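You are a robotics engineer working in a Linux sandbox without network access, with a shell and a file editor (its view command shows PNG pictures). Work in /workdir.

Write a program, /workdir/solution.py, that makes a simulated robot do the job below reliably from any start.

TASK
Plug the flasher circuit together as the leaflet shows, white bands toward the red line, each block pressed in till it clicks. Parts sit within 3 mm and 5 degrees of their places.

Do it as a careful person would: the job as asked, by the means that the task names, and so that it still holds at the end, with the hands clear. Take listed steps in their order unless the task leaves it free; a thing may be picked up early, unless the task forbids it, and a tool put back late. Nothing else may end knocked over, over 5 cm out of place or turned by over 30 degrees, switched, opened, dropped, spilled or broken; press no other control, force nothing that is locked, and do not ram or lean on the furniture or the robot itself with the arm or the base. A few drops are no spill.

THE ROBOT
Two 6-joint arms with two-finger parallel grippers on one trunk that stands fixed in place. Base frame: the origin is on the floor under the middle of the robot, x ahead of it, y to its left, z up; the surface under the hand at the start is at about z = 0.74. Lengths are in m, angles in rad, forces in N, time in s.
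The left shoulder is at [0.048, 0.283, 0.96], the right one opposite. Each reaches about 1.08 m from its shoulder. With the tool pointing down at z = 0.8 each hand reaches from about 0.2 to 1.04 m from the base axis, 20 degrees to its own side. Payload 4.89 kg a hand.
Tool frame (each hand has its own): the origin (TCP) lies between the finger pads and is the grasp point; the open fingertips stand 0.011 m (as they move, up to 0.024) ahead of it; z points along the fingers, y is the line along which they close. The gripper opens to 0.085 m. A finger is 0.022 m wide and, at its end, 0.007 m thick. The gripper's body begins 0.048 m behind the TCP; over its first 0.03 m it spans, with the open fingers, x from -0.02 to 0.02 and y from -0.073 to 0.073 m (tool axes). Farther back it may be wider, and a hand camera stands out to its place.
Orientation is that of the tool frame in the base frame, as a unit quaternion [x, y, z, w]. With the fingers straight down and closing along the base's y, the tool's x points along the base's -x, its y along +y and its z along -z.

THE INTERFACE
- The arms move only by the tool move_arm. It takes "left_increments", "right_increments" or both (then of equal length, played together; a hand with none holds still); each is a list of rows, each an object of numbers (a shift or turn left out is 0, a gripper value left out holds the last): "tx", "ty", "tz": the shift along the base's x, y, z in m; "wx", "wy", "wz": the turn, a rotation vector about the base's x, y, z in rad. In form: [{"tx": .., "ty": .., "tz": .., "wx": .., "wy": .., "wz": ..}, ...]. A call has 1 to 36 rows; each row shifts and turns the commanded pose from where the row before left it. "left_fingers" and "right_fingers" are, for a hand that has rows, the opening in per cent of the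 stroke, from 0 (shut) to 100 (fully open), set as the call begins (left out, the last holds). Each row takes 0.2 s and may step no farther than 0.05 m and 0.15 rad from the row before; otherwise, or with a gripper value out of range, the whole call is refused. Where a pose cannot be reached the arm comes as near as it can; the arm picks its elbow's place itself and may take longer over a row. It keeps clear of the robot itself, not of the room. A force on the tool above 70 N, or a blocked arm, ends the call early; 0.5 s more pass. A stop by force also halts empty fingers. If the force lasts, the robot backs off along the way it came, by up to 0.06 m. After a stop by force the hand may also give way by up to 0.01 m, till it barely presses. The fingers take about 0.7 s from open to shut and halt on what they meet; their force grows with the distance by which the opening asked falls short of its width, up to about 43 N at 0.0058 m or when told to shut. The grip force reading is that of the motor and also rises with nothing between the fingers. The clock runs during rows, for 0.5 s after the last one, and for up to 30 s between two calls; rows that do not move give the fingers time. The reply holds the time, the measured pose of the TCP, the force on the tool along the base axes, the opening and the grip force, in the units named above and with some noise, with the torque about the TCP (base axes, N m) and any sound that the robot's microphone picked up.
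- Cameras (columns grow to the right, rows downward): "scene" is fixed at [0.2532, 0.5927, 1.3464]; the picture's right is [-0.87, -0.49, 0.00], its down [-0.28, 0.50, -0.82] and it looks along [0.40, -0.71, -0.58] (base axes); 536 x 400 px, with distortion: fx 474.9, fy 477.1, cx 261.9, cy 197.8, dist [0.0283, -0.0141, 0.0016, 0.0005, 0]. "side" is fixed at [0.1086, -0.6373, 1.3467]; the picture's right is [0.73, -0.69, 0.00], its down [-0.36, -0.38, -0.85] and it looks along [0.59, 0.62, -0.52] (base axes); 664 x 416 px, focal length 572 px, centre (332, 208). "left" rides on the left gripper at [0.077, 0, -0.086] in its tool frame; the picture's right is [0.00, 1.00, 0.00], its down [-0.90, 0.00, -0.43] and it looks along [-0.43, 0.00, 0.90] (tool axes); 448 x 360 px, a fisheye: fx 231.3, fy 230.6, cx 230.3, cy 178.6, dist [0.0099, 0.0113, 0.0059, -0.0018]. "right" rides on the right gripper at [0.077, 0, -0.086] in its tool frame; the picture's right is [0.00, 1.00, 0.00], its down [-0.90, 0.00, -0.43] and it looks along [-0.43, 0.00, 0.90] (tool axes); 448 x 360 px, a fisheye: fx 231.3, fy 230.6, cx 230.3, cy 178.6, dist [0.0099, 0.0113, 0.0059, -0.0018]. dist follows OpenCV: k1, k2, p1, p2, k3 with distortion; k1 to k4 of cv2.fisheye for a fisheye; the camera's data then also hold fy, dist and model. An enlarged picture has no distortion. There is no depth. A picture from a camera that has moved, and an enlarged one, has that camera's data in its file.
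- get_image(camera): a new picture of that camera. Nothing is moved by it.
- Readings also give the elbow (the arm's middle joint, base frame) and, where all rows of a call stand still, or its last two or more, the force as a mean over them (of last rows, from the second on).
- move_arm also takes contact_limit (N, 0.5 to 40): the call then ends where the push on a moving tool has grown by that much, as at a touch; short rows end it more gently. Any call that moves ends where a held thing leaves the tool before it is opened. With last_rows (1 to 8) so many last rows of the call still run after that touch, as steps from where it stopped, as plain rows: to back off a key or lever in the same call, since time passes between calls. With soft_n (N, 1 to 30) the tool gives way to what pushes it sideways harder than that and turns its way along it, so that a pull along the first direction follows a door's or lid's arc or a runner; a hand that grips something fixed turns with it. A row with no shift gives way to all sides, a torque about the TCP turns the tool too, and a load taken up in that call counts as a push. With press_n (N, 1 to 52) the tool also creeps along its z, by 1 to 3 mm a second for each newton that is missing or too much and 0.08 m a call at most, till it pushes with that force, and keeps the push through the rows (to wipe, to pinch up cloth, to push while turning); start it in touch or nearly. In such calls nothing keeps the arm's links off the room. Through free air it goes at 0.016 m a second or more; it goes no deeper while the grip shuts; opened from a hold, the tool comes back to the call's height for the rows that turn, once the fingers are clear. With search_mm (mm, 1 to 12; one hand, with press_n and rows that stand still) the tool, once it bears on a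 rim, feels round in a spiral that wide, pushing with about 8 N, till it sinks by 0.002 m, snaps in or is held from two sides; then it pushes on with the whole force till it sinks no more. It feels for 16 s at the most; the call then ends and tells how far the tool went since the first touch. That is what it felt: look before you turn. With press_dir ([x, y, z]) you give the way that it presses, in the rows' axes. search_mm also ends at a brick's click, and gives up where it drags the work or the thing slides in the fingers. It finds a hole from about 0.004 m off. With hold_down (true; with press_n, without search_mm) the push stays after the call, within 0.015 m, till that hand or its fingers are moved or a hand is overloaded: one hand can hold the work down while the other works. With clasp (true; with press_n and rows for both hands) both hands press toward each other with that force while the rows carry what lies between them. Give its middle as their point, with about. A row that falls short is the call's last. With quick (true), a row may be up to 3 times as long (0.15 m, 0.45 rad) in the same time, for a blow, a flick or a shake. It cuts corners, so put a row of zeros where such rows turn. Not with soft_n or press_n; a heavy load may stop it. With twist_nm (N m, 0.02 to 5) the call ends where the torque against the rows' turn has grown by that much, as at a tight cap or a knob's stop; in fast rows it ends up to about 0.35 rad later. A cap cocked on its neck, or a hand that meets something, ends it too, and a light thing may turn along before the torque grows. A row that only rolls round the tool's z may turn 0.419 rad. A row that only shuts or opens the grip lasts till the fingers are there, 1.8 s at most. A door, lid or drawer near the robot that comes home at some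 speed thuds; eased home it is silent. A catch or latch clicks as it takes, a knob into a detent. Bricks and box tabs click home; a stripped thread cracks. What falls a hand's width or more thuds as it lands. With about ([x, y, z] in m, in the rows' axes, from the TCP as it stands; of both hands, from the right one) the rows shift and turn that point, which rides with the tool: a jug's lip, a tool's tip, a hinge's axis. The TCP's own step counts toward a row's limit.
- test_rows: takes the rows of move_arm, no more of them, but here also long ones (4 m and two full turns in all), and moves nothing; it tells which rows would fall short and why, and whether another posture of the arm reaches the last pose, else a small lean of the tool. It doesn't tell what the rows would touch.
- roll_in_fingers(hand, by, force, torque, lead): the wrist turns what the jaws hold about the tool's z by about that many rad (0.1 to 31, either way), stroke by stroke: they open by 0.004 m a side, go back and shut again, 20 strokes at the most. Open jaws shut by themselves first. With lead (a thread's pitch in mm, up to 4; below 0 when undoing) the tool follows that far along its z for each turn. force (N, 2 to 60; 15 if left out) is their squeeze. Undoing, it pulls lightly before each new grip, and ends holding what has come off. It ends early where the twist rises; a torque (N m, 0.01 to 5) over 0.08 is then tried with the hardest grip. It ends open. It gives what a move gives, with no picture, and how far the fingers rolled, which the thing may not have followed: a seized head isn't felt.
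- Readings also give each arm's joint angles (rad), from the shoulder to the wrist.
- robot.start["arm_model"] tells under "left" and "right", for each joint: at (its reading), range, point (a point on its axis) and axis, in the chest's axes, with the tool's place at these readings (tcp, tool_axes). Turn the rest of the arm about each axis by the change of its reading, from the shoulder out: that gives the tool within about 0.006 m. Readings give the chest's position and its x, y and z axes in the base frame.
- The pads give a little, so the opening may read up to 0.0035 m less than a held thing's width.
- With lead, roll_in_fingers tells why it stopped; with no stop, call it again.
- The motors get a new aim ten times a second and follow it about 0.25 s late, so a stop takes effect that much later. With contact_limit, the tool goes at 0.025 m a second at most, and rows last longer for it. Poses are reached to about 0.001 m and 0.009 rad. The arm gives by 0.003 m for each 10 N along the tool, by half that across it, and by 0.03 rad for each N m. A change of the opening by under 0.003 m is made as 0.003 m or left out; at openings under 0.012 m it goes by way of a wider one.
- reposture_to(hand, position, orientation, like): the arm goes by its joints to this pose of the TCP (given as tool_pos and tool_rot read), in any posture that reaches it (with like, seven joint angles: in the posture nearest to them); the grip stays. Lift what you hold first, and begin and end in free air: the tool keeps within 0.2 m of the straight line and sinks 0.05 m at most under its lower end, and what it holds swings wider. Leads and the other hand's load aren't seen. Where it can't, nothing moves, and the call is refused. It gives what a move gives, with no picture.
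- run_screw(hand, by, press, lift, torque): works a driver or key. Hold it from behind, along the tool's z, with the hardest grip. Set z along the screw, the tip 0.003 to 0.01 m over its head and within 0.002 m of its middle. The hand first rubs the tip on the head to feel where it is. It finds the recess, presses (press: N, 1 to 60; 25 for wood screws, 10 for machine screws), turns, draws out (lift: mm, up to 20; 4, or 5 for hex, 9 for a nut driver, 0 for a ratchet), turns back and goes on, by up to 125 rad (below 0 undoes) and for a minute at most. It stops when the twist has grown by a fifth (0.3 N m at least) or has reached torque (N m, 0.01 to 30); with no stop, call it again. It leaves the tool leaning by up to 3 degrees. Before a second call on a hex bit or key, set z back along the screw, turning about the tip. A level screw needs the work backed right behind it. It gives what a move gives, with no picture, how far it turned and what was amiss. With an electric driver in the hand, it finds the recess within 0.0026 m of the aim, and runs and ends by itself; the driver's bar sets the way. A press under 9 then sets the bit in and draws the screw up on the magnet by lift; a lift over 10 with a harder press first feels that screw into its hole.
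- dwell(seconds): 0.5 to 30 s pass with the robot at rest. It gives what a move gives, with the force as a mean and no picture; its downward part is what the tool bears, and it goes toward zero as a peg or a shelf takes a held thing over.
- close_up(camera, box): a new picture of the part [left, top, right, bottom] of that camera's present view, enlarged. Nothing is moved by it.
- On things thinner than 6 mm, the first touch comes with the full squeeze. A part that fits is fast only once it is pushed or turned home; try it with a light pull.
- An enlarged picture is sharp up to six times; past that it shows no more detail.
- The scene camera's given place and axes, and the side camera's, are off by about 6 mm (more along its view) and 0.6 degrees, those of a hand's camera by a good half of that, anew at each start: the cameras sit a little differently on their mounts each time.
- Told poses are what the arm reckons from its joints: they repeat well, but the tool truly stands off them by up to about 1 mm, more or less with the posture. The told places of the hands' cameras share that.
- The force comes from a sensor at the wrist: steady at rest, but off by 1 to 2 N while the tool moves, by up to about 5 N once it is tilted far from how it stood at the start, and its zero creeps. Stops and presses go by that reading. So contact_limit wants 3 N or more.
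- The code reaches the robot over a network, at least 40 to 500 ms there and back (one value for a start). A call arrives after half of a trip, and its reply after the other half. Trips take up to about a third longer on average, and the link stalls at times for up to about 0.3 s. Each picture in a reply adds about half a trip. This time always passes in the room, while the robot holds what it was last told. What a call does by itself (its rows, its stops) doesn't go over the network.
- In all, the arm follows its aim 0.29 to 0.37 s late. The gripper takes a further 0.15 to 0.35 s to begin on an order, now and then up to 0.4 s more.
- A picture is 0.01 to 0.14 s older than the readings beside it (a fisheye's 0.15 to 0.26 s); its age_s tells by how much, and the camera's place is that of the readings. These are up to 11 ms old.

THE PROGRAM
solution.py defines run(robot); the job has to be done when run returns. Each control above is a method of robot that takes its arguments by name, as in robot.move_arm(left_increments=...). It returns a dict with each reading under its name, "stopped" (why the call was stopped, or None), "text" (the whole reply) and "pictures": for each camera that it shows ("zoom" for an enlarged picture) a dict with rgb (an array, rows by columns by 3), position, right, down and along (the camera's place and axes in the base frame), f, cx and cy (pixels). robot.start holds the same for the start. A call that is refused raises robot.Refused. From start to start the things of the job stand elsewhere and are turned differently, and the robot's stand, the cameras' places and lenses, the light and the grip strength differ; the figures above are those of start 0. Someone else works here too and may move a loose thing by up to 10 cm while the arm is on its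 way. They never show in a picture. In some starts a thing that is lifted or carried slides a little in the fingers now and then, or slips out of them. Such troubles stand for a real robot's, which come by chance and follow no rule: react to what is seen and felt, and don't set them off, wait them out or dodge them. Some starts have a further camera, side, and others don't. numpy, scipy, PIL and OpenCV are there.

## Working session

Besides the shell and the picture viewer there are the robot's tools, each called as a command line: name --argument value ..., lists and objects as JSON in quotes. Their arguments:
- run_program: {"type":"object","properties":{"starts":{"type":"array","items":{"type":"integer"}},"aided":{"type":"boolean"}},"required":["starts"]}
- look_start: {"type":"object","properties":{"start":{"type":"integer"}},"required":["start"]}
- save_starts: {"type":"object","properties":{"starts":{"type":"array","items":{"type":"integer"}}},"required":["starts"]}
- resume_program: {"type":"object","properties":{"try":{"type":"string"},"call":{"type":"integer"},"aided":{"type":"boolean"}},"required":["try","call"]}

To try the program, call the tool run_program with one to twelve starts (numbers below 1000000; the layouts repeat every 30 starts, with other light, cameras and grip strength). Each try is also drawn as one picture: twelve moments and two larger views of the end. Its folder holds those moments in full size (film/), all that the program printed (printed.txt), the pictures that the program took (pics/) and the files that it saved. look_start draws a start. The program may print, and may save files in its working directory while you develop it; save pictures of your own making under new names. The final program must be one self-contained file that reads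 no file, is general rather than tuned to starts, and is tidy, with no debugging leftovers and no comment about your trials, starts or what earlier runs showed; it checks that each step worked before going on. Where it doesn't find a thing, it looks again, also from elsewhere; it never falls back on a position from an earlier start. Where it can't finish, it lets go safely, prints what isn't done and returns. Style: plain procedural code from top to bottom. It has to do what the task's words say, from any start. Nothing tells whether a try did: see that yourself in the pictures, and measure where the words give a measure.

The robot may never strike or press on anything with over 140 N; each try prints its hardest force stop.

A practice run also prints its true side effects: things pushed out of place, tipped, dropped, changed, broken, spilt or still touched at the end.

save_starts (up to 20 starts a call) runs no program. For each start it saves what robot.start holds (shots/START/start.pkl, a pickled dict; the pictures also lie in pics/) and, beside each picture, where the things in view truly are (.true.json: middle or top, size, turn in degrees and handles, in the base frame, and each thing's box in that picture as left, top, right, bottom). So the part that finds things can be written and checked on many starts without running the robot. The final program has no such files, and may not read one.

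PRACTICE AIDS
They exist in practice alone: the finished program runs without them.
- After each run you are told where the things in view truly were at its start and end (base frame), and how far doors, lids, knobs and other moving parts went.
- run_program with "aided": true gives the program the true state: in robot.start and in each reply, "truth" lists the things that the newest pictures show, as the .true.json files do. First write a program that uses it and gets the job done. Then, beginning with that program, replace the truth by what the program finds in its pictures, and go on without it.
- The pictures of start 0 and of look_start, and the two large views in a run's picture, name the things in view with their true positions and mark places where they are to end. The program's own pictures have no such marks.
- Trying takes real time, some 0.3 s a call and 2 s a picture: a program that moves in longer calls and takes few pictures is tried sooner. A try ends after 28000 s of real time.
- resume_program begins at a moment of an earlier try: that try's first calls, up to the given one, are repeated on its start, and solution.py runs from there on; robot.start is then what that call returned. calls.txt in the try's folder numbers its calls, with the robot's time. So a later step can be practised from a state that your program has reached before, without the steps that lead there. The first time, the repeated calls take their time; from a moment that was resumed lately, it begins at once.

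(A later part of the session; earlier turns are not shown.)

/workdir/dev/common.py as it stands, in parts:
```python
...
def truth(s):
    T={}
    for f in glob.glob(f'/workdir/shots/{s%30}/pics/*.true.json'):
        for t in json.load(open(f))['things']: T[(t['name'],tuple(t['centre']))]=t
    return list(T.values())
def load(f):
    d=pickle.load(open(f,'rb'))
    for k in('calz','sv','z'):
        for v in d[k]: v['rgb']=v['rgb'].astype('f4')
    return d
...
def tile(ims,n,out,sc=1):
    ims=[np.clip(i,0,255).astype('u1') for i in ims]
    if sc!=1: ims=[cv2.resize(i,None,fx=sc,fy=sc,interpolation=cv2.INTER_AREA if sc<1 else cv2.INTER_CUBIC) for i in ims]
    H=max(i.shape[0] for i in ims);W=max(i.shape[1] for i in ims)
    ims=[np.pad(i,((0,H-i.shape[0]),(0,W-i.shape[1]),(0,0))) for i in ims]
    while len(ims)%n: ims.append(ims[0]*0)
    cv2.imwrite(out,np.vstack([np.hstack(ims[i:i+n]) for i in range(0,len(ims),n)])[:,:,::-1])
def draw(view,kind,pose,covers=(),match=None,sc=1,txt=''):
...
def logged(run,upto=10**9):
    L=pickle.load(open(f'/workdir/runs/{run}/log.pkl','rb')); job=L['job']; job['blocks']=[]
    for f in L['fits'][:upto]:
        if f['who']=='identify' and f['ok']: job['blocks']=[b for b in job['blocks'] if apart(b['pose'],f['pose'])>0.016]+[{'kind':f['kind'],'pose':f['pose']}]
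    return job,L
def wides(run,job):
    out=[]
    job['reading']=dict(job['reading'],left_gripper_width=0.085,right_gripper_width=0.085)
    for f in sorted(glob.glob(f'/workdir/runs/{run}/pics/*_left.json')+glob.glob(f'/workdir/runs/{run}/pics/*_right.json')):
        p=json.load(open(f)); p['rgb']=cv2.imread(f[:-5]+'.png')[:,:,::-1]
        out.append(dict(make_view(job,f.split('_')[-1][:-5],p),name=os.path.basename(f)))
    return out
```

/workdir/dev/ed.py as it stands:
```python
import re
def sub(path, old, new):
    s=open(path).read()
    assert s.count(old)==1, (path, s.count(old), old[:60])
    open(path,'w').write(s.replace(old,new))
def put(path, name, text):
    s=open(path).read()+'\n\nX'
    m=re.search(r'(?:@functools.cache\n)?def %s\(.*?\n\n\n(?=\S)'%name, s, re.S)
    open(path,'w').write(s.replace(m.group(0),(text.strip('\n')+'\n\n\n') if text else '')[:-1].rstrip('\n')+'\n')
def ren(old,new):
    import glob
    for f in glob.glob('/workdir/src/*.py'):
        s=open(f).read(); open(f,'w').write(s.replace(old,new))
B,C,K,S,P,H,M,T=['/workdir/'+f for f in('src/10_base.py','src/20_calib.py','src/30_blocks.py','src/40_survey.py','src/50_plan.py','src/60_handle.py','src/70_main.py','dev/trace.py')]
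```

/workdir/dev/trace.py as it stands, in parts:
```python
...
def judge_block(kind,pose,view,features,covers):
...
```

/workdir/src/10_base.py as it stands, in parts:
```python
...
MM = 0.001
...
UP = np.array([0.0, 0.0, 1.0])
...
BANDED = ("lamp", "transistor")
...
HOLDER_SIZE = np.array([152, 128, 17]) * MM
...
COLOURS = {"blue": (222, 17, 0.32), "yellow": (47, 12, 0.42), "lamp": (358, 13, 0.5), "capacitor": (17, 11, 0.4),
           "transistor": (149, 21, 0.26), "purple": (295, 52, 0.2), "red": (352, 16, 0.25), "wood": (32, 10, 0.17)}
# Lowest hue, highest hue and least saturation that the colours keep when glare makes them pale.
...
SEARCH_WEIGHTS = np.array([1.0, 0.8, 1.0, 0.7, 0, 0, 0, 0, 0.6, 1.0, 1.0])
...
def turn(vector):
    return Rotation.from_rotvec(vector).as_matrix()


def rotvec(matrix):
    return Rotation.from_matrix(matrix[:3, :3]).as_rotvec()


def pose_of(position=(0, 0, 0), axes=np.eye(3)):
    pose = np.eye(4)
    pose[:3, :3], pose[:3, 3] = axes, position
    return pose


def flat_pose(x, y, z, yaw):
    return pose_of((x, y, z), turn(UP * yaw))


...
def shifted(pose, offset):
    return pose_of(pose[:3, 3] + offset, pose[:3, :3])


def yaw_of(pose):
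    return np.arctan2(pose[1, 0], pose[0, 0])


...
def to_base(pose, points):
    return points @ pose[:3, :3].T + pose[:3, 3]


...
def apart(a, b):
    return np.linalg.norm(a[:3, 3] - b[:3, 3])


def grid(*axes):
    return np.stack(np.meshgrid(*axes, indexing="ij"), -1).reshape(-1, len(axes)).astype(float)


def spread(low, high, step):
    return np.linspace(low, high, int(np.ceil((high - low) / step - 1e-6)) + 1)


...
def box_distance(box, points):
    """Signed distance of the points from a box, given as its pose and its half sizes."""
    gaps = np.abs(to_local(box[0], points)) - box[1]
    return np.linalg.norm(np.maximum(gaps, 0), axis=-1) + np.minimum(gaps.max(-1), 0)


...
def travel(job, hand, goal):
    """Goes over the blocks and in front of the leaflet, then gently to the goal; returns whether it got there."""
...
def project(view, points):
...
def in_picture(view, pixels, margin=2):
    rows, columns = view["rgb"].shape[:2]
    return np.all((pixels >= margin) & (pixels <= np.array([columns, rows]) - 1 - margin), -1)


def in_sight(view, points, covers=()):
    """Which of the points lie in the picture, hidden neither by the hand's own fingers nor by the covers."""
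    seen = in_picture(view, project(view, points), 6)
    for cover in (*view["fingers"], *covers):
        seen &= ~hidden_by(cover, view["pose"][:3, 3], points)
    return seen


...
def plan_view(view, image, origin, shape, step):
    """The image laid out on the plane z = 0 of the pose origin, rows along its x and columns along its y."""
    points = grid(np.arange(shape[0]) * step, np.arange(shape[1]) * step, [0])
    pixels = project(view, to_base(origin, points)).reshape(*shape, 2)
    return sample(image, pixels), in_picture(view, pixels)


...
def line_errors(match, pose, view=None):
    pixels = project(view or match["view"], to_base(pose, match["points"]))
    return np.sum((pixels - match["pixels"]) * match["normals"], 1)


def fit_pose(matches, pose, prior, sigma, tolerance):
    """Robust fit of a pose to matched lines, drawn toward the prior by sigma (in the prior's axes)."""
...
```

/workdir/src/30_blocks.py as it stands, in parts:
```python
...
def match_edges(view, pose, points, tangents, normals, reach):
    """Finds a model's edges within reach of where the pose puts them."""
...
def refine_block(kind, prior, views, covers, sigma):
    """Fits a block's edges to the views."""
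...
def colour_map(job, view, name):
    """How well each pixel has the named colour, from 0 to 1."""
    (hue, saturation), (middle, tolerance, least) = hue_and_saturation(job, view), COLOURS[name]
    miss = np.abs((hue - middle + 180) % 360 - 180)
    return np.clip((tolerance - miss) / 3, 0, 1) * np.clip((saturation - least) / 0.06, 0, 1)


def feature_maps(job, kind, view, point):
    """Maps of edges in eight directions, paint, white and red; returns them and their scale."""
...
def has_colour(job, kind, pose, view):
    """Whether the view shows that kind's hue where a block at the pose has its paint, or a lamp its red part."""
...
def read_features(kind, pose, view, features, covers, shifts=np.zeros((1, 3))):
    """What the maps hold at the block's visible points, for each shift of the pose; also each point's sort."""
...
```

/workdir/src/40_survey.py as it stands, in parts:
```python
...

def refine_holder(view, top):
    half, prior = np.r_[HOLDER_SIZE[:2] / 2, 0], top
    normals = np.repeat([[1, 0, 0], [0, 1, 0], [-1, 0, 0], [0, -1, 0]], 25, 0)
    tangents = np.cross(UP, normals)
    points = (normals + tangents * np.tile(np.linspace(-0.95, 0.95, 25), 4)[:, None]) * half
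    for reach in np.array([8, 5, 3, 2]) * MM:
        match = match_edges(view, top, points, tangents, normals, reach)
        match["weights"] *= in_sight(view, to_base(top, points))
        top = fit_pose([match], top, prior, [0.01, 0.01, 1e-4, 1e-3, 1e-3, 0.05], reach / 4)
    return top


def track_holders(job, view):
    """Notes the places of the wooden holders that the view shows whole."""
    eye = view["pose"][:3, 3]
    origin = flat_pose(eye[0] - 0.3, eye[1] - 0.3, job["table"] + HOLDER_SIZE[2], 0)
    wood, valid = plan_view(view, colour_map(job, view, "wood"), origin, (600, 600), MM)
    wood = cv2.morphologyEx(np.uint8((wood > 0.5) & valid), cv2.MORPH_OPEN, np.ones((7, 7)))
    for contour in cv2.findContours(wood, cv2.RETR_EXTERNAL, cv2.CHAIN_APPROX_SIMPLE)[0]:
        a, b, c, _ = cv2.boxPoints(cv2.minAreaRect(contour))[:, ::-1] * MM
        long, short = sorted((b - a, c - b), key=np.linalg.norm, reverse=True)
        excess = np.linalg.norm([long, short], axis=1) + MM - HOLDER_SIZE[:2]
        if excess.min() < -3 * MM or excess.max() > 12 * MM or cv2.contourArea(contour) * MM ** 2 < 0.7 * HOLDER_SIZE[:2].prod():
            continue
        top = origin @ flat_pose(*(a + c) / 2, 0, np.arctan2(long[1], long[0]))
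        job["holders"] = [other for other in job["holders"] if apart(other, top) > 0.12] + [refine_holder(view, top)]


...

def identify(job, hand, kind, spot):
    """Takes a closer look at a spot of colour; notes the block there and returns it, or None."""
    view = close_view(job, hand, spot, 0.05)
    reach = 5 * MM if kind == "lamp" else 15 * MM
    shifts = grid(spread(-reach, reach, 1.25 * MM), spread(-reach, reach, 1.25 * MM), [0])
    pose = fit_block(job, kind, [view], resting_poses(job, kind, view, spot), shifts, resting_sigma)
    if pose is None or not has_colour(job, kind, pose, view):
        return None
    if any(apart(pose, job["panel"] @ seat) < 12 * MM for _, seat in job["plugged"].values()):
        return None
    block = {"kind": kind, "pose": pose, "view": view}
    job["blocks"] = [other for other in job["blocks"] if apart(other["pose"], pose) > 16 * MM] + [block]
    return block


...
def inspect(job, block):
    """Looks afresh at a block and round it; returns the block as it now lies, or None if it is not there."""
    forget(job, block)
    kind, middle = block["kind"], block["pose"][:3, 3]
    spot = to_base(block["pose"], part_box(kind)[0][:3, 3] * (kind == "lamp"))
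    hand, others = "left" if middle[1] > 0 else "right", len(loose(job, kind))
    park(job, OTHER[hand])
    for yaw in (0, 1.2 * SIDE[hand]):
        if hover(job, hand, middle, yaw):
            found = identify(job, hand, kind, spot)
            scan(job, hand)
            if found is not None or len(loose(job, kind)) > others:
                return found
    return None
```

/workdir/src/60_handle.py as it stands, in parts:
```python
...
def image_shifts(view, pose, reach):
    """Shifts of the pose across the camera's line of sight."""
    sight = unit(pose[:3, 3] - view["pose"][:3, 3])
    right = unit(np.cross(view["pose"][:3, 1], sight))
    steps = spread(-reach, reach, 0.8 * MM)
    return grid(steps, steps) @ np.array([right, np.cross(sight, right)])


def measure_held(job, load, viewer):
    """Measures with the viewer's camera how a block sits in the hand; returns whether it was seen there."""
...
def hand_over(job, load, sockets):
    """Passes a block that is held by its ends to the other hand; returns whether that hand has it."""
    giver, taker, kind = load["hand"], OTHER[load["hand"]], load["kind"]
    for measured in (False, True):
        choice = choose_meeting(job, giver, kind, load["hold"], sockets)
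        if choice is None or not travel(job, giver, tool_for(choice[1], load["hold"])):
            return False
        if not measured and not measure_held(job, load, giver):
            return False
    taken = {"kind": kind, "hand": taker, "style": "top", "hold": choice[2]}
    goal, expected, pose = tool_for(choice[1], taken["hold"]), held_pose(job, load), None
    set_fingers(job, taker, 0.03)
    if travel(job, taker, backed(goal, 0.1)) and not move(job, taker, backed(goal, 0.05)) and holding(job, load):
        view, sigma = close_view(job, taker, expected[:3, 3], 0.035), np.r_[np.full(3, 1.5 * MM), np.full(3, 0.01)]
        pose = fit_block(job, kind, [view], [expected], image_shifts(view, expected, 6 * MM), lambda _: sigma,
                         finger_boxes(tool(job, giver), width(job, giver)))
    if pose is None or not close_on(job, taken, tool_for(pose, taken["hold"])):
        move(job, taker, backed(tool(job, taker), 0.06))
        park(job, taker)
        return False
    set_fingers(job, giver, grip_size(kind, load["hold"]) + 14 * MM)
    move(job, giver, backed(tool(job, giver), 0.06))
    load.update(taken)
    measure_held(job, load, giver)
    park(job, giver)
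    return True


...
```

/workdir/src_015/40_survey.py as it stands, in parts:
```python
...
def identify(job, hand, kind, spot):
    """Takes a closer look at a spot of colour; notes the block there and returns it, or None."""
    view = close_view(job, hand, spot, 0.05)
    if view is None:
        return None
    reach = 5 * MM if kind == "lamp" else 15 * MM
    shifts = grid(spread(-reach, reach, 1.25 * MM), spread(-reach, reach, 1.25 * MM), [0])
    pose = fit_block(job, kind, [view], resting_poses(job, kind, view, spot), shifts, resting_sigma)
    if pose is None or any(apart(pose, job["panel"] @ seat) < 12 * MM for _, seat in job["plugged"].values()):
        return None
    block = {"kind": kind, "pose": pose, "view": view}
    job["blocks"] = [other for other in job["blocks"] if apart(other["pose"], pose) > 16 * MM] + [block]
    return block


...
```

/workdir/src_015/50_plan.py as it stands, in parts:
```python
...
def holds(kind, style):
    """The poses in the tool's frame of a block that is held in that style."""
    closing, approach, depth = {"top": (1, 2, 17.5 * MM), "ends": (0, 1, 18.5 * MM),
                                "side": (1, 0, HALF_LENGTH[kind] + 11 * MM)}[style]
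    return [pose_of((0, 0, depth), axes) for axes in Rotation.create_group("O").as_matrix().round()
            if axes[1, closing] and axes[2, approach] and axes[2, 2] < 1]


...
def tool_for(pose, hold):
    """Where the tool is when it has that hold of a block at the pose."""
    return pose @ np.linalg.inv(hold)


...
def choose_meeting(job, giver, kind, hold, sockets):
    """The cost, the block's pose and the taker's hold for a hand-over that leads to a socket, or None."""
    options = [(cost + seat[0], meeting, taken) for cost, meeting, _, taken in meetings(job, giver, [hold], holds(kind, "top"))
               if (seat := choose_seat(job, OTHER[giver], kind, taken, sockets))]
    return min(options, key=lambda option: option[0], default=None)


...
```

```bash
cd /workdir; python3 - <<'E'
exec(open('dev/common.py').read())
ims=[]
for run,ids in (('016_start82',(58,59,60)),('016_start89',(76,77,78)),('016_start72',(22,24))):
    L=pickle.load(open(f'runs/{run}/log.pkl','rb'))
    for i in ids:
        f=L['fits'][i]; v=dict(f['views'][0]); v['rgb']=v['rgb'].astype('f4')
        ims.append(draw(v,f['kind'],f['pose'],f['covers'],txt=run[-2:]+'#%d %s'%(i,f['who'])))
tile(ims,4,'v/a.png',1)
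E
```

```text
(no output)
```

View /workdir/v/a.png

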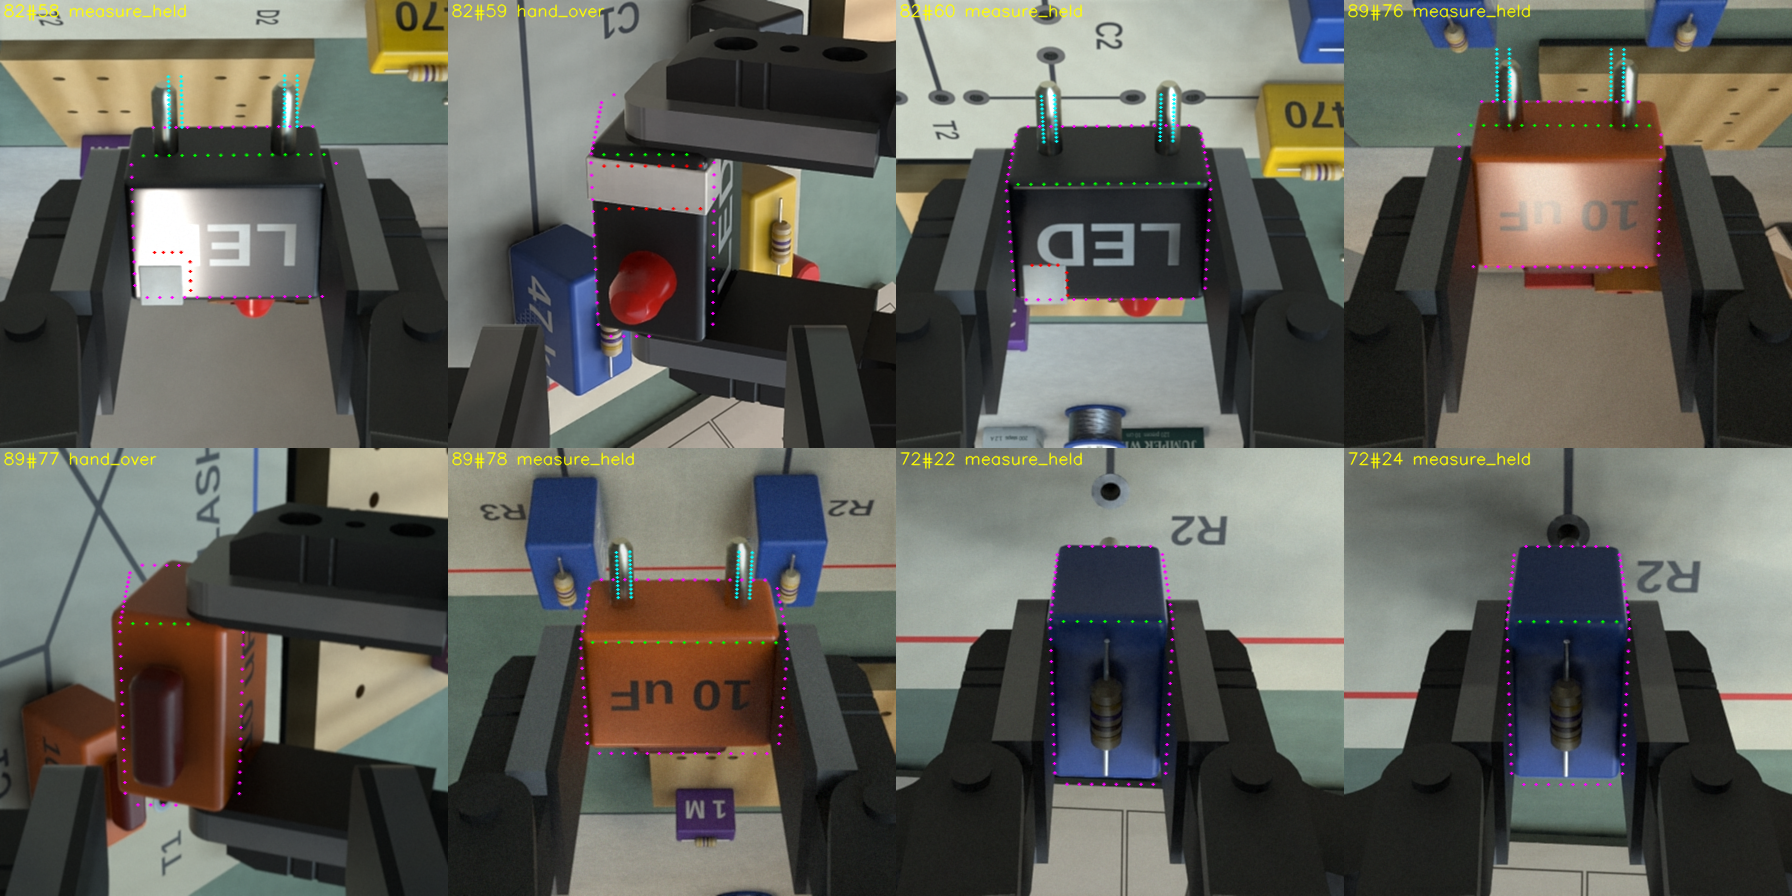

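```bash
cd /workdir; nproc; cat > dev/t32.py <<'E'
exec(open('dev/common.py').read())
from multiprocessing import Pool
cv2.setNumThreads(1)
def guesses(kind, poses, view, features, covers, shifts, count, dpos, drot):
    rated, chosen = [], []
    for pose in poses:
        values, sorts = read_features(kind, pose, view, features, covers, shifts)
        scores = (values - 0.3) @ SEARCH_WEIGHTS[sorts]
        rated.append((scores.max(), shifted(pose, shifts[scores.argmax()])))
    for _, pose in sorted(rated, key=lambda pair: -pair[0]):
        if all(apart(pose, other) > dpos or np.linalg.norm(rotvec(other.T @ pose)) > drot for other in chosen):
            chosen.append(pose)
        if len(chosen) == count: break
    return chosen
def one(d):
    out=[]
    if not os.path.exists(d+'/log.pkl'): return out
    L=pickle.load(open(d+'/log.pkl','rb')); job=L['job']
    for i,f in enumerate(L['fits']):
        if f['who']!='measure_held': continue
        view=dict(f['views'][0]); view['rgb']=view['rgb'].astype('f4'); kind=f['kind']
        if view['fingers']: continue
        holder=view['tool']; hold=np.linalg.inv(holder)@f['guess']
        if abs(hold[1,0])<0.7: continue
        square = min(holds(kind,'ends'), key=lambda other: -np.trace(other.T @ hold))[:3, :3]
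        turns = [turn((0, swing, 0)) @ square for swing in spread(-0.6, 0.6, 0.06)]
        sigma = np.r_[np.full(3, 3 * MM), np.where(np.abs(square[1]) > 0.7, 0.1, 0.003)]
        shifts = image_shifts(view, holder @ hold, 12 * MM)
        flips = (0, np.pi) if kind in BANDED else (0,)
        poses = [holder @ pose_of(hold[:3, 3] * [1, 0, 1], axes @ turn(UP * flip)) for axes in turns for flip in flips]
        ft=feature_maps(job,kind,view,poses[0][:3,3]); res=[]
        for cfg in((6,.004,.25),(8,.004,.1),(12,.004,.1)):
            fits=[]
            for g in guesses(kind,poses,view,ft,f['covers'],shifts,*cfg):
                p=refine_block(kind,g,[view],f['covers'],sigma); fits.append((judge_block(kind,p,view,ft,f['covers'])[0],p))
            s,p=max(fits,key=lambda a:a[0]); h=np.linalg.inv(holder)@p; R=h[:3,:3]@h[:3,:3].round().T
            res.append((s,rotvec(R)[1]*57.3,*h[:3,3]*1e3))
        out.append((d[5:],i,kind,np.array(res)))
    return out
with Pool(8) as p: R=sum(p.map(one,sorted(glob.glob('runs/01[456]_*'))),[])
A=np.array([r[3] for r in R]); print(len(A),A[:,:,0].mean(0),(abs(A[:,:,1])>8).sum(0),A[:,:,1].std(0))
for r in R:
    if abs(r[3][:,1]).max()>8 or np.ptp(r[3][:,1])>5: print(r[0],r[1],r[2],np.round(r[3],1).tolist())
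E
time python3 dev/t32.py
```

```text
2
340 [76.0898 76.4715 76.4715] [2 4 4] [2.4241 2.8805 2.8805]
014_start35 50 yellow [[52.3, -3.5, -0.3, -0.2, 20.2], [52.4, 2.4, -0.6, -0.0, 20.4], [52.4, 2.4, -0.6, -0.0, 20.4]]
014_start35 78 capacitor [[66.0, 3.7, -0.7, -0.2, 19.1], [66.4, -3.4, -0.8, -0.2, 19.6], [66.4, -3.4, -0.8, -0.2, 19.6]]
014_start41 52 lamp [[74.0, -3.2, -0.6, 0.0, 19.1], [75.6, 2.8, -0.7, -0.0, 18.9], [75.6, 2.8, -0.7, -0.0, 18.9]]
014_start45 42 yellow [[65.6, 3.3, -0.8, -0.0, 19.1], [66.7, -3.6, -0.9, 0.0, 19.5], [66.7, -3.6, -0.9, 0.0, 19.5]]
014_start49 20 blue [[60.8, 3.5, -1.4, -0.0, 19.9], [61.8, -2.6, -1.4, 0.1, 20.1], [61.8, -2.6, -1.4, 0.1, 20.1]]
014_start53 17 blue [[50.3, 3.1, -0.8, 0.1, 18.9], [52.0, -5.8, -0.6, 0.2, 19.0], [52.0, -5.8, -0.6, 0.2, 19.0]]
015_start31 34 yellow [[52.2, 2.1, -0.6, -0.1, 19.3], [52.8, -5.5, -0.1, -0.2, 19.0], [52.8, -5.5, -0.1, -0.2, 19.0]]
015_start32 18 blue [[63.9, 3.1, -1.6, 0.2, 18.9], [67.3, -3.1, -1.7, 0.2, 19.3], [67.3, -3.1, -1.7, 0.2, 19.3]]
015_start32 26 blue [[50.8, 2.7, -0.8, 0.1, 19.1], [51.3, -6.2, -0.4, 0.1, 19.0], [51.3, -6.2, -0.4, 0.1, 19.0]]
015_start36 44 yellow [[61.5, 2.6, -0.1, 0.7, 19.2], [62.9, -5.4, -0.5, -0.2, 19.9], [62.9, -5.4, -0.5, -0.2, 19.9]]
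015_start36 60 lamp [[80.4, -5.5, 0.2, 0.0, 18.6], [83.2, -9.5, 0.4, 0.0, 18.4], [83.2, -9.5, 0.4, 0.0, 18.4]]
015_start37 73 capacitor [[43.8, 0.7, 5.0, -1.2, 23.1], [47.0, 6.7, 4.5, -1.1, 23.9], [47.0, 6.7, 4.5, -1.1, 23.9]]
015_start38 37 yellow [[61.2, 3.0, 0.1, -0.2, 18.3], [64.6, -3.0, 0.2, -0.3, 18.5], [64.6, -3.0, 0.2, -0.3, 18.5]]
015_start38 46 yellow [[33.4, 5.9, -0.6, 1.2, 18.5], [36.1, 17.8, -1.3, -1.6, 18.0], [36.1, 17.8, -1.3, -1.6, 18.0]]
015_start43 31 blue [[64.8, 3.4, -1.1, -0.0, 19.1], [66.3, -3.1, -1.1, 0.1, 19.4], [66.3, -3.1, -1.1, 0.1, 19.4]]
015_start43 48 yellow [[66.3, 3.6, -0.7, 0.1, 18.5], [67.5, -2.5, -0.7, 0.1, 18.8], [67.5, -2.5, -0.7, 0.1, 18.8]]
015_start43 87 capacitor [[66.3, 3.3, -1.4, 0.1, 19.4], [67.0, -2.8, -1.6, 0.1, 19.9], [67.0, -2.8, -1.6, 0.1, 19.9]]
015_start46 82 capacitor [[66.7, 2.8, -0.7, -0.0, 18.8], [66.9, -2.7, -0.6, -0.0, 19.0], [66.9, -2.7, -0.6, -0.0, 19.0]]
015_start47 96 transistor [[72.8, 0.6, 0.1, -0.1, 18.3], [74.3, -4.5, 0.5, -0.1, 17.8], [74.3, -4.5, 0.5, -0.1, 17.8]]
015_start48 56 lamp [[67.2, 3.6, -1.3, -0.6, 19.3], [68.2, -5.7, -0.1, -0.3, 18.0], [68.2, -5.7, -0.1, -0.3, 18.0]]
015_start49 20 blue [[56.0, 3.2, -0.8, 1.0, 19.0], [62.9, -3.3, -0.8, -0.1, 19.3], [62.9, -3.3, -0.8, -0.1, 19.3]]
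016_start60 20 blue [[60.6, 1.3, 0.2, 0.1, 17.5], [63.1, -5.4, 0.5, -0.0, 17.5], [63.1, -5.4, 0.5, -0.0, 17.5]]
016_start64 50 lamp [[68.4, 0.7, -0.0, 1.3, 19.7], [75.2, -8.7, 0.6, 0.2, 19.3], [75.2, -8.7, 0.6, 0.2, 19.3]]
016_start72 19 blue [[61.6, 2.0, 0.2, -0.1, 18.7], [67.6, -7.1, 0.5, 0.1, 19.2], [67.6, -7.1, 0.5, 0.1, 19.2]]
016_start72 70 lamp [[67.6, -6.1, -0.7, -0.2, 19.1], [70.5, 0.5, -1.0, -0.2, 19.2], [70.5, 0.5, -1.0, -0.2, 19.2]]
016_start74 74 capacitor [[63.1, 3.1, -0.6, 0.1, 19.1], [65.0, -4.8, -0.4, 0.1, 19.3], [65.0, -4.8, -0.4, 0.1, 19.3]]
016_start82 58 lamp [[56.4, -16.2, 0.4, 1.6, 18.5], [66.3, -5.6, 0.5, 0.9, 17.0], [66.3, -5.6, 0.5, 0.9, 17.0]]
016_start82 95 transistor [[63.1, -0.5, -0.1, -0.1, 18.1], [67.2, -6.0, 0.1, 0.0, 18.0], [67.2, -6.0, 0.1, 0.0, 18.0]]
016_start87 84 capacitor [[60.8, 3.2, -0.3, 0.3, 19.2], [60.9, -3.4, -0.1, 0.3, 19.3], [60.9, -3.4, -0.1, 0.3, 19.3]]
016_start88 38 yellow [[40.9, -2.3, 0.9, 0.4, 18.9], [41.9, 4.0, 0.9, 0.5, 18.5], [41.9, 4.0, 0.9, 0.5, 18.5]]
016_start88 60 lamp [[73.3, 2.4, -1.7, -0.5, 19.6], [73.9, -6.4, -1.4, -0.3, 19.9], [73.9, -6.4, -1.4, -0.3, 19.9]]
016_start88 68 capacitor [[51.2, 3.6, -1.8, 0.1, 19.7], [53.0, -5.1, -1.3, 0.9, 19.4], [53.0, -5.1, -1.3, 0.9, 19.4]]
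016_start89 15 blue [[55.2, 0.9, -0.6, 0.3, 19.0], [56.6, -5.8, -0.2, 0.2, 18.7], [56.6, -5.8, -0.2, 0.2, 18.7]]
016_start89 76 capacitor [[44.8, -17.2, 3.5, -1.2, 21.7], [44.8, -17.2, 3.5, -1.2, 21.7], [44.8, -17.2, 3.5, -1.2, 21.7]]
016_start89 78 capacitor [[55.9, 4.4, 2.1, 0.8, 21.9], [55.9, -1.9, 2.2, 0.7, 22.2], [55.9, -1.9, 2.2, 0.7, 22.2]]
real	4m2.273s
user	7m48.164s
sys	0m5.861s
```

```bash
cd /workdir; python3 - <<'E'
exec(open('dev/common.py').read())
job,L=logged('016_start72'); print([h[:3,3] for h in job['holders']])
ims=[]
for v in wides('016_start72',job):
    eye=v['pose'][:3,3]
    if v['hand']!='left' or eye[1]<0.15 or not v['fisheye']: continue
    origin = flat_pose(eye[0] - 0.3, eye[1] - 0.3, job["table"] + HOLDER_SIZE[2], 0)
    wood, valid = plan_view(v, colour_map(job, v, "wood"), origin, (600, 600), MM)
    rgb,_=plan_view(v,v['rgb'],origin,(600,600),MM)
    w = cv2.morphologyEx(np.uint8((wood > 0.5) & valid), cv2.MORPH_OPEN, np.ones((7, 7)))
    cs=cv2.findContours(w, cv2.RETR_EXTERNAL, cv2.CHAIN_APPROX_SIMPLE)[0]
    print(v['name'],eye,[(np.round(cv2.minAreaRect(c)[1]),cv2.contourArea(c)) for c in cs if cv2.contourArea(c)>5000])
    rgb=np.ascontiguousarray(rgb.astype('u1')); cv2.drawContours(rgb,cs,-1,(255,0,255),1); ims.append(rgb[100:500,100:500])
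tile(ims[:10],5,'v/a.png',0.9)
E
```

```text
[array([ 0.6449, -0.1806,  0.7575])]
000_left.json [0.5398 0.2657 1.1399] []
001_left.json [0.5398 0.2656 1.1398] [(array([120., 126.]), 10178.5)]
043_left.json [0.4879 0.1788 1.0166] []
049_left.json [0.6081 0.1792 1.0182] [(array([122., 124.]), 8324.5)]
053_left.json [0.7179 0.1786 1.0173] [(array([ 92., 150.]), 10056.0)]
059_left.json [0.7174 0.3881 1.017 ] [(array([150.,  98.]), 10757.5)]
062_left.json [0.6078 0.3892 1.0175] [(array([148.,  67.]), 5211.5)]
067_left.json [0.4872 0.3884 1.0167] []
165_left.json [0.5394 0.4798 0.9888] []
266_left.json [0.7454 0.3241 0.9877] []
317_left.json [0.4874 0.3502 0.9886] []
378_left.json [0.4891 0.3516 0.9886] []
388_left.json [0.4889 0.3507 0.9889] []
400_left.json [0.4484 0.3526 0.9879] []
450_left.json [0.4613 0.2503 0.9883] []
551_left.json [0.7182 0.3928 0.9878] [(array([ 91., 151.]), 10389.5)]
610_left.json [0.7193 0.3933 0.9885] [(array([ 92., 151.]), 10033.5)]
616_left.json [0.7484 0.33   0.9881] [(array([ 49., 151.]), 5012.0)]
```

View /workdir/v/a.png

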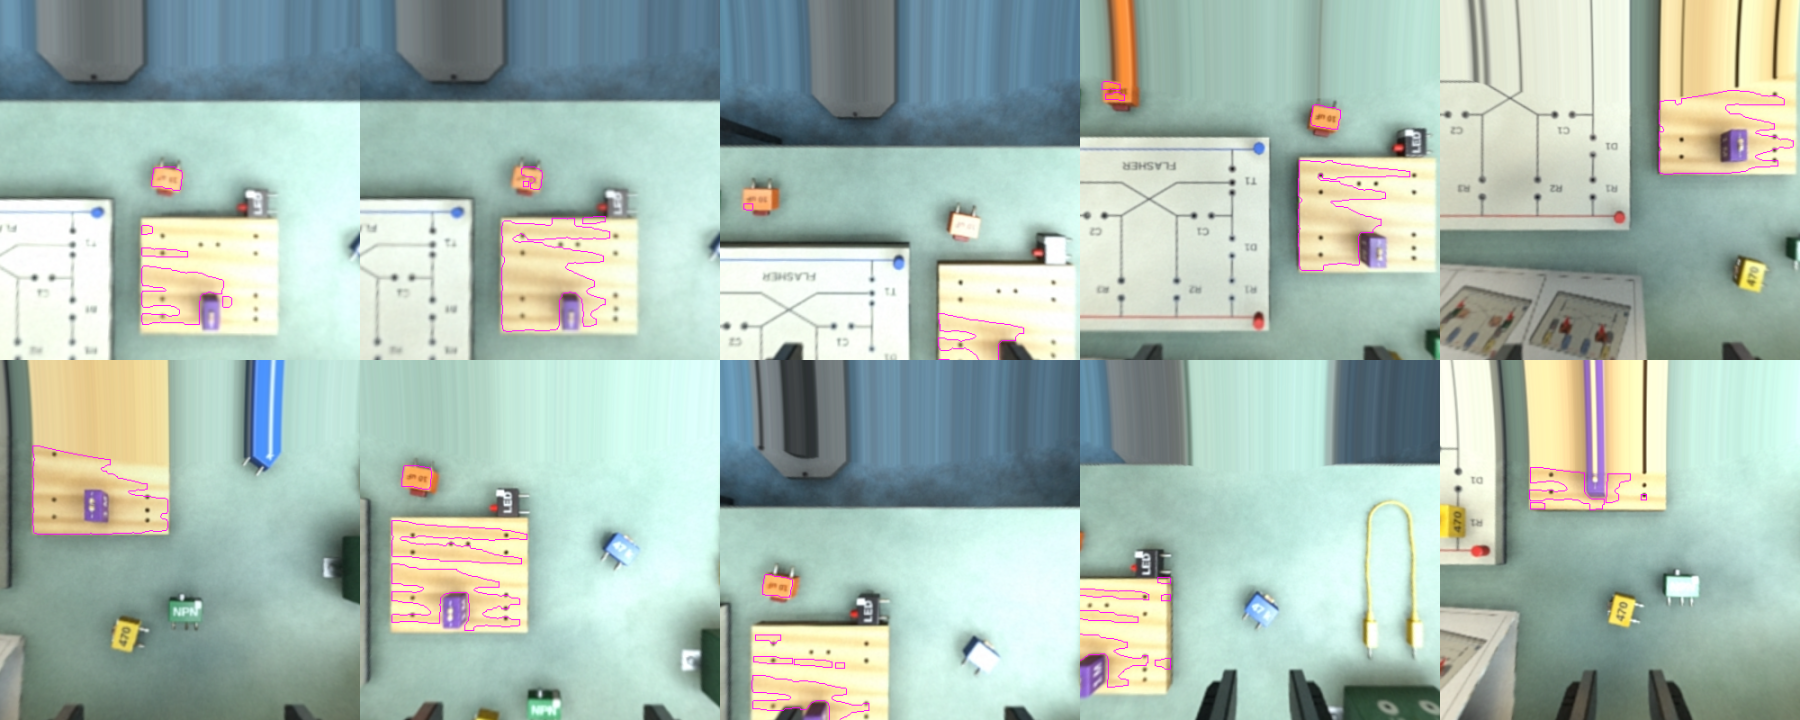

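```bash
cd /workdir; python3 - <<'E'
exec(open('dev/ed.py').read())
sub(B,'"wood": (32, 10, 0.17)','"wood": (41, 22, 0.13)')
put(S,'track_holders','''
@functools.cache
def holder_pattern(yaw, step):
    """Weights that take the mean over a holder's top less the mean over a strip round it."""
    steps = spread(-0.114, 0.114, step)
    gaps = box_distance((flat_pose(0, 0, 0, yaw), HOLDER_SIZE / 2), grid(steps, steps, [0])).reshape(len(steps), -1)
    top, strip = gaps < 0, (gaps > 0) & (gaps < 14 * MM)
    return np.float32(top / top.sum() - strip / strip.sum())


def track_holders(job, view):
    """Notes the place of a wooden holder that the view shows whole."""
    eye, step, guesses = view["pose"][:3, 3], 3 * MM, []
    origin = flat_pose(eye[0] - 0.3, eye[1] - 0.3, job["table"] + HOLDER_SIZE[2], 0)
    wood, valid = plan_view(view, colour_map(job, view, "wood"), origin, (200, 200), step)
    for yaw in np.radians(np.arange(0, 180, 3)):
        _, score, _, (column, row) = cv2.minMaxLoc(cv2.filter2D(wood * valid, -1, holder_pattern(yaw, step)))
        guesses.append((score, row * step, column * step, 0, yaw))
    score, *place = max(guesses)
    top = origin @ flat_pose(*place)
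    rim = to_base(top, grid([-0.56, 0.56], [-0.56, 0.56], [0]) * HOLDER_SIZE)
    if score > 0.65 and in_picture(view, project(view, rim)).all():
        job["holders"] = [other for other in job["holders"] if apart(other, top) > 0.12] + [refine_holder(view, top)]
''')
E
cat > dev/t33.py <<'E'
exec(open('dev/common.py').read())
from multiprocessing import Pool
cv2.setNumThreads(1)
_mm=max
def one(run):
    job,L=logged(run); s=int(run.split('start')[1])
    T=[t['centre'] for t in truth(s) if t['name']=='block holder']+[h[:3,3] for h in job['holders']]
    out=[]; t0=time.time(); n=0
    for v in wides(run,job):
        if not v['fisheye'] or abs(v['tool'][2,2]+1)>0.01 or not 0.88<v['tool'][2,3]<1.0: continue
        job['holders']=[]; track_holders(job,v); n+=1
        for h in job['holders']:
            d=min(T,key=lambda t:np.hypot(*(h[:2,3]-t[:2])))
            out.append((v['name'],np.round((h[:2,3]-d[:2])*1e3,1),round(float(yaw_of(h)*57.3%180-90),1),h[1,3]>job['panel'][1,3]))
    return run,out,(time.time()-t0)/n
runs=[d[5:] for d in sorted(glob.glob('runs/01[456]_*')) if os.path.exists(d+'/log.pkl')]
with Pool(2) as p:
    for run,out,t in p.map(one,runs):
        if not out: print(run,'none'); continue
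        e=np.array([o[1] for o in out])
        first=[o for o in out if int(o[0][:3])<100]
        print(run,sum(o[3] for o in first),sum(not o[3] for o in first),len(out),np.abs(e).max(0),max(abs(o[2]) for o in out),round(t,2),[o[:3] for o in out if np.abs(o[1]).max()>4][:3])
E
time python3 dev/t33.py
```

```text
multiprocessing.pool.RemoteTraceback: 
"""
Traceback (most recent call last):
  File "/workdir/dev/t33.py", line 15, in one
    return run,out,(time.time()-t0)/n
                   ~~~~~~~~~~~~~~~~^~
ZeroDivisionError: float division by zero
"""

The above exception was the direct cause of the following exception:

Traceback (most recent call last):
  File "/workdir/dev/t33.py", line 18, in <module>
    for run,out,t in p.map(one,runs):
                     ~~~~~^^^^^^^^^^
ZeroDivisionError: float division by zero

real	1m45.241s
user	2m58.268s
sys	0m8.505s
```

```bash
cd /workdir; sed -i 's|(time.time()-t0)/n|(time.time()-t0)/max(n,1)|' dev/t33.py; python3 dev/t33.py | sed -e 's/array//g' | cut -c1-200
```

```text
014_start35 5 4 15 [10.2 27.5] 89.8 0.16 [('097_left.json', ([-8.8, -0.9]), -0.3), ('377_left.json', ([-10.2,  27.5]), 89.8)]
014_start37 5 4 13 [10.1  1.2] 0.4 0.22 [('454_left.json', ([-10.1,  -0.6]), 0.3)]
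014_start39 2 4 14 [ 2.3 32.6] 81.2 0.21 [('534_right.json', ([-1.2, 32.6]), 81.2)]
014_start41 5 4 12 [1.4 1.4] 0.3 0.23 []
014_start43 4 4 8 [1.4 0.5] 0.4 0.21 []
014_start45 6 4 14 [1.3 0.8] 0.2 0.2 []
014_start47 none
014_start49 5 2 7 [1.2 0.9] 5.6 0.21 []
014_start50 6 5 17 [10.7  1.4] 0.2 0.22 [('146_left.json', ([-9.7, -1.4]), 0.1), ('250_left.json', ([-10.7,  -1.4]), -0.1)]
014_start51 4 5 13 [8.9 1.6] 0.5 0.21 [('151_left.json', ([-8.9,  0.5]), -0.1), ('298_left.json', ([-8.4,  0.2]), -0.5), ('454_left.json', ([-8.6,  0.1]), -0.4)]
014_start53 5 4 10 [13.3 12.2] 89.1 0.2 [('094_left.json', ([-13.3, -12.2]), -89.1)]
014_start56 3 4 8 [0.8 0.8] 0.3 0.2 []
015_start31 4 4 11 [0.9 1.3] 0.4 0.23 []
015_start32 5 4 13 [11.1  1.9] 1.0 0.22 [('199_right.json', ([-11.1,  -1.1]), -1.0)]
015_start36 4 4 11 [10.2  8.1] 0.3 0.23 [('145_left.json', ([-10.2,   0. ]), 0.3), ('256_right.json', ([-1.8,  8.1]), -0.1)]
015_start37 5 3 11 [ 9.5 12.7] 89.2 0.22 [('067_right.json', ([ 2.6, 12.7]), -89.2), ('092_left.json', ([-9.5, -0.3]), 0.2)]
015_start38 7 4 16 [11.2 24.6] 89.2 0.24 [('098_left.json', ([-11.2,  10.3]), 89.2), ('527_left.json', ([ 0.2, 24.6]), 88.8)]
015_start40 4 5 13 [10.6 11.1] 0.3 0.24 [('455_left.json', ([-9.5,  0.5]), 0.3), ('502_left.json', ([-10.6,  11.1]), -0.2)]
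015_start43 4 4 11 [1.4 1.1] 0.7 0.22 []
015_start46 4 4 11 [7.1 9.3] 0.4 0.23 [('324_left.json', ([-7.1, -9.3]), -0.1)]
015_start47 3 3 20 [ 5.6 17.5] 81.4 0.22 [('291_right.json', ([-5.6, 17.5]), 81.4), ('564_left.json', ([-3.2, 11.9]), -0.1), ('596_right.json', ([-0.7, 10.1]), 0.3)]
015_start48 2 5 14 [11.2 30.9] 88.2 0.22 [('042_left.json', ([-5.3, 30.9]), 88.2), ('069_right.json', ([-11.2,  13.5]), -85.8)]
015_start49 5 3 13 [1.8 1.1] 5.6 0.22 []
015_start56 2 5 51 [265.6  70.3] 89.9 0.21 [('047_left.json', ([265.6,  70.3]), -0.2), ('218_left.json', ([-14. ,  37.8]), -89.9), ('542_left.json', ([-0.9, 11.9]), -0.1)]
016_start60 4 7 14 [11.1 15.1] 0.5 0.23 [('098_left.json', ([-2.5, 15.1]), 0.5), ('295_right.json', ([-11.1,   7.1]), 0.2)]
016_start63 5 4 23 [12.8 31. ] 83.5 0.22 [('242_left.json', ([ -2.7, -18.4]), -83.5), ('471_right.json', ([-12.8,  31. ]), 0.1)]
016_start64 4 5 11 [2.3 1.1] 0.3 0.22 []
016_start72 2 3 9 [2.3 7.2] 0.4 0.22 [('500_left.json', ([-2.3,  7.2]), -0.1)]
016_start73 4 4 12 [ 1.7 17.9] 84.3 0.23 [('334_right.json', ([ -1.3, -17.9]), -84.3)]
016_start74 5 4 10 [8.2 1. ] 0.2 0.2 [('146_right.json', ([-8.2, -0.5]), -0.1)]
016_start82 4 6 12 [10.9  7.8] 0.5 0.21 [('241_right.json', ([-10.9,   7.8]), 0.1)]
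016_start84 6 4 14 [10.2  9.9] 0.7 0.23 [('356_right.json', ([-10.2,   9.9]), 0.1)]
016_start85 4 5 19 [12.1  1.2] 0.7 0.22 [('248_left.json', ([-12.1,  -1.2]), 0.7), ('344_left.json', ([-11.5,  -0.9]), 0.1), ('392_left.json', ([-11.9,  -1.2]), 0.1)]
016_start87 4 4 10 [ 2.8 12.9] 86.1 0.22 [('159_right.json', ([ -2.8, -12.9]), -86.1)]
016_start88 3 2 12 [0.8 1. ] 0.3 0.21 []
016_start89 5 5 14 [11.3  1.9] 0.7 0.23 [('043_left.json', ([-11.3,  -1. ]), 0.3)]
```

```bash
cd /workdir; python3 - <<'E'
exec(open('dev/ed.py').read())
put(S,'refine_holder','''
def refine_holder(view, top):
    """Fits the pose of a holder's top to the view; returns it if all four edges are there, else None."""
    half, prior = np.r_[HOLDER_SIZE[:2] / 2, 0], top
    normals = np.repeat([[1, 0, 0], [0, 1, 0], [-1, 0, 0], [0, -1, 0]], 25, 0)
    tangents = np.cross(UP, normals)
    points = (normals + tangents * np.tile(np.linspace(-0.95, 0.95, 25), 4)[:, None]) * half
    for reach in np.array([8, 5, 3, 2]) * MM:
        match = match_edges(view, top, points, tangents, normals, reach)
        match["weights"] *= in_sight(view, to_base(top, points))
        top = fit_pose([match], top, prior, [0.01, 0.01, 1e-4, 1e-3, 1e-3, 0.05], reach / 4)
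    agreeing = (match["weights"] > 0.2) & (np.abs(line_errors(match, top)) < 1.2 * MM)
    return top if agreeing.reshape(4, -1).mean(1).min() > 0.5 else None
''')
sub(S,'''    top = origin @ flat_pose(*place)
    rim = to_base(top, grid([-0.56, 0.56], [-0.56, 0.56], [0]) * HOLDER_SIZE)
    if score > 0.65 and in_picture(view, project(view, rim)).all():
        job["holders"] = [other for other in job["holders"] if apart(other, top) > 0.12] + [refine_holder(view, top)]
''','''    top = refine_holder(view, origin @ flat_pose(*place)) if score > 0.6 else None
    if top is not None:
        job["holders"] = [other for other in job["holders"] if apart(other, top) > 0.12] + [top]
''')
E
python3 dev/t33.py | sed -e 's/array//g' | cut -c1-200
```

```text
014_start35 4 4 10 [1.5 1.2] 0.3 0.22 []
014_start37 3 6 11 [1.2 1.6] 0.4 0.23 []
014_start39 4 4 11 [2.3 1.6] 0.2 0.19 []
014_start41 3 3 8 [0.8 1. ] 0.1 0.23 []
014_start43 3 4 7 [1.4 0.5] 0.4 0.23 []
014_start45 6 4 14 [1.3 0.8] 0.2 0.21 []
014_start47 none
014_start49 5 3 8 [1.2 0.9] 5.7 0.2 []
014_start50 6 5 14 [0.8 1. ] 0.2 0.22 []
014_start51 4 5 9 [1.3 1.6] 0.5 0.23 []
014_start53 4 4 10 [0.9 1.5] 0.4 0.23 []
014_start56 3 4 8 [0.8 0.8] 0.3 0.21 []
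015_start31 3 3 6 [0.8 1.3] 0.4 0.23 []
015_start32 4 3 10 [1.5 1.8] 0.3 0.22 []
015_start36 4 4 9 [0.7 0.7] 0.3 0.22 []
015_start37 3 4 9 [2.2 0.9] 0.5 0.23 []
015_start38 5 3 12 [0.7 0.9] 0.6 0.23 []
015_start40 3 4 8 [0.9 1.3] 0.2 0.23 []
015_start43 3 3 8 [0.6 1.1] 0.7 0.2 []
015_start46 3 4 8 [1.9 0.6] 0.4 0.23 []
015_start47 3 3 11 [1.5 0.9] 0.4 0.19 []
015_start48 2 3 12 [0.7 1.1] 0.2 0.22 []
015_start49 3 4 10 [1.4 0.9] 5.6 0.19 []
015_start56 1 3 25 [1.4 1.1] 0.4 0.21 []
016_start60 3 6 10 [0.9 0.8] 0.2 0.22 []
016_start63 5 4 15 [0.9 1.5] 0.4 0.2 []
016_start64 3 3 8 [1.1 1.1] 0.3 0.2 []
016_start72 2 2 7 [1.4 1.8] 0.2 0.23 []
016_start73 2 3 8 [0.7 1.6] 0.5 0.23 []
016_start74 3 3 7 [1. 1.] 0.2 0.24 []
016_start82 2 6 9 [1.  1.1] 0.5 0.21 []
016_start84 4 3 10 [0.9 1.6] 0.7 0.21 []
016_start85 3 3 9 [1.3 0.9] 0.2 0.23 []
016_start87 2 3 5 [1.8 1.3] 0.5 0.2 []
016_start88 5 3 18 [1. 1.] 0.5 0.23 []
016_start89 4 4 9 [1.9 1.9] 0.5 0.23 []
```

```bash
cd /workdir; python3 - <<'E'
exec(open('dev/ed.py').read())
sub(S,'def identify(job, hand, kind, spot):','def identify(job, hand, kind, spot, former=None):')
sub(S,'''    if pose is None or not has_colour(job, kind, pose, view):
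        return None
    if any(apart(pose, job["panel"] @ seat) < 12 * MM for _, seat in job["plugged"].values()):
        return None
''','''    if pose is None or any(apart(pose, job["panel"] @ seat) < 12 * MM for _, seat in job["plugged"].values()):
        return None
    if (former is None or apart(pose, former) > 5 * MM) and not has_colour(job, kind, pose, view):
        return None
''')
sub(S,'found = identify(job, hand, kind, spot)','found = identify(job, hand, kind, spot, block["pose"])')
sub(B,'''def grid(*axes):''','''def angle_between(a, b):
    return np.linalg.norm(rotvec(a[:3, :3].T @ b[:3, :3]))


def grid(*axes):''')
import glob,re
for f in glob.glob('src/*.py'):
    s=open(f).read(); s2=re.sub(r'np\.linalg\.norm\(rotvec\((\w+)\.T @ ([\w\[\]"]+|tool\(job, hand\))\)\)',r'angle_between(\1, \2)',s); open(f,'w').write(s2)
sub(H,'''    for measured in (False, True):
        choice = choose_meeting(job, giver, kind, load["hold"], sockets)
        if choice is None or not travel(job, giver, tool_for(choice[1], load["hold"])):
            return False
        if not measured and not measure_held(job, load, giver):
            return False
''','''    settled = False
    for _ in range(4):
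        hold, choice = load["hold"], choose_meeting(job, giver, kind, load["hold"], sockets)
        if choice is None or not travel(job, giver, tool_for(choice[1], hold)):
            return False
        if settled:
            break
        if not measure_held(job, load, giver):
            return False
        settled = angle_between(hold, load["hold"]) < 0.15
''')
E
grep -n "angle_between\|linalg.norm(rotvec" src/*.py | cut -c1-170
```

```text
src/10_base.py:138:def angle_between(a, b):
src/10_base.py:139:    return np.linalg.norm(rotvec(a[:3, :3].T @ b[:3, :3]))
src/10_base.py:299:    near = apart(start, end) < 0.06 and angle_between(start, end) < 0.2
src/10_base.py:303:        if apart(pose, present) > 3 * MM or angle_between(present, pose) > 0.03:
src/30_blocks.py:183:        if all(apart(pose, other) > 4 * MM or angle_between(other, pose) > 0.25 for other in chosen):
src/50_plan.py:47:    return sum(angle_between(pose, tried) < 0.6 for tried in setbacks(job, block))
src/60_handle.py:77:    if pose is None or angle_between(pose, block["pose"]) > 0.25:
src/60_handle.py:102:        settled = angle_between(hold, load["hold"]) < 0.15
src/60_handle.py:147:        near = apart(goal, tool(job, hand)) < 0.03 and angle_between(goal, tool(job, hand)) < 0.3
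src/60_handle.py:159:        if near and np.linalg.norm(tips[:2]) < tolerance and np.linalg.norm(rotvec(error)) < 0.03:
src/60_handle.py:189:        if pose is not None and apart(pose, home) < 3 * MM and angle_between(home, pose) < np.radians(5):
```

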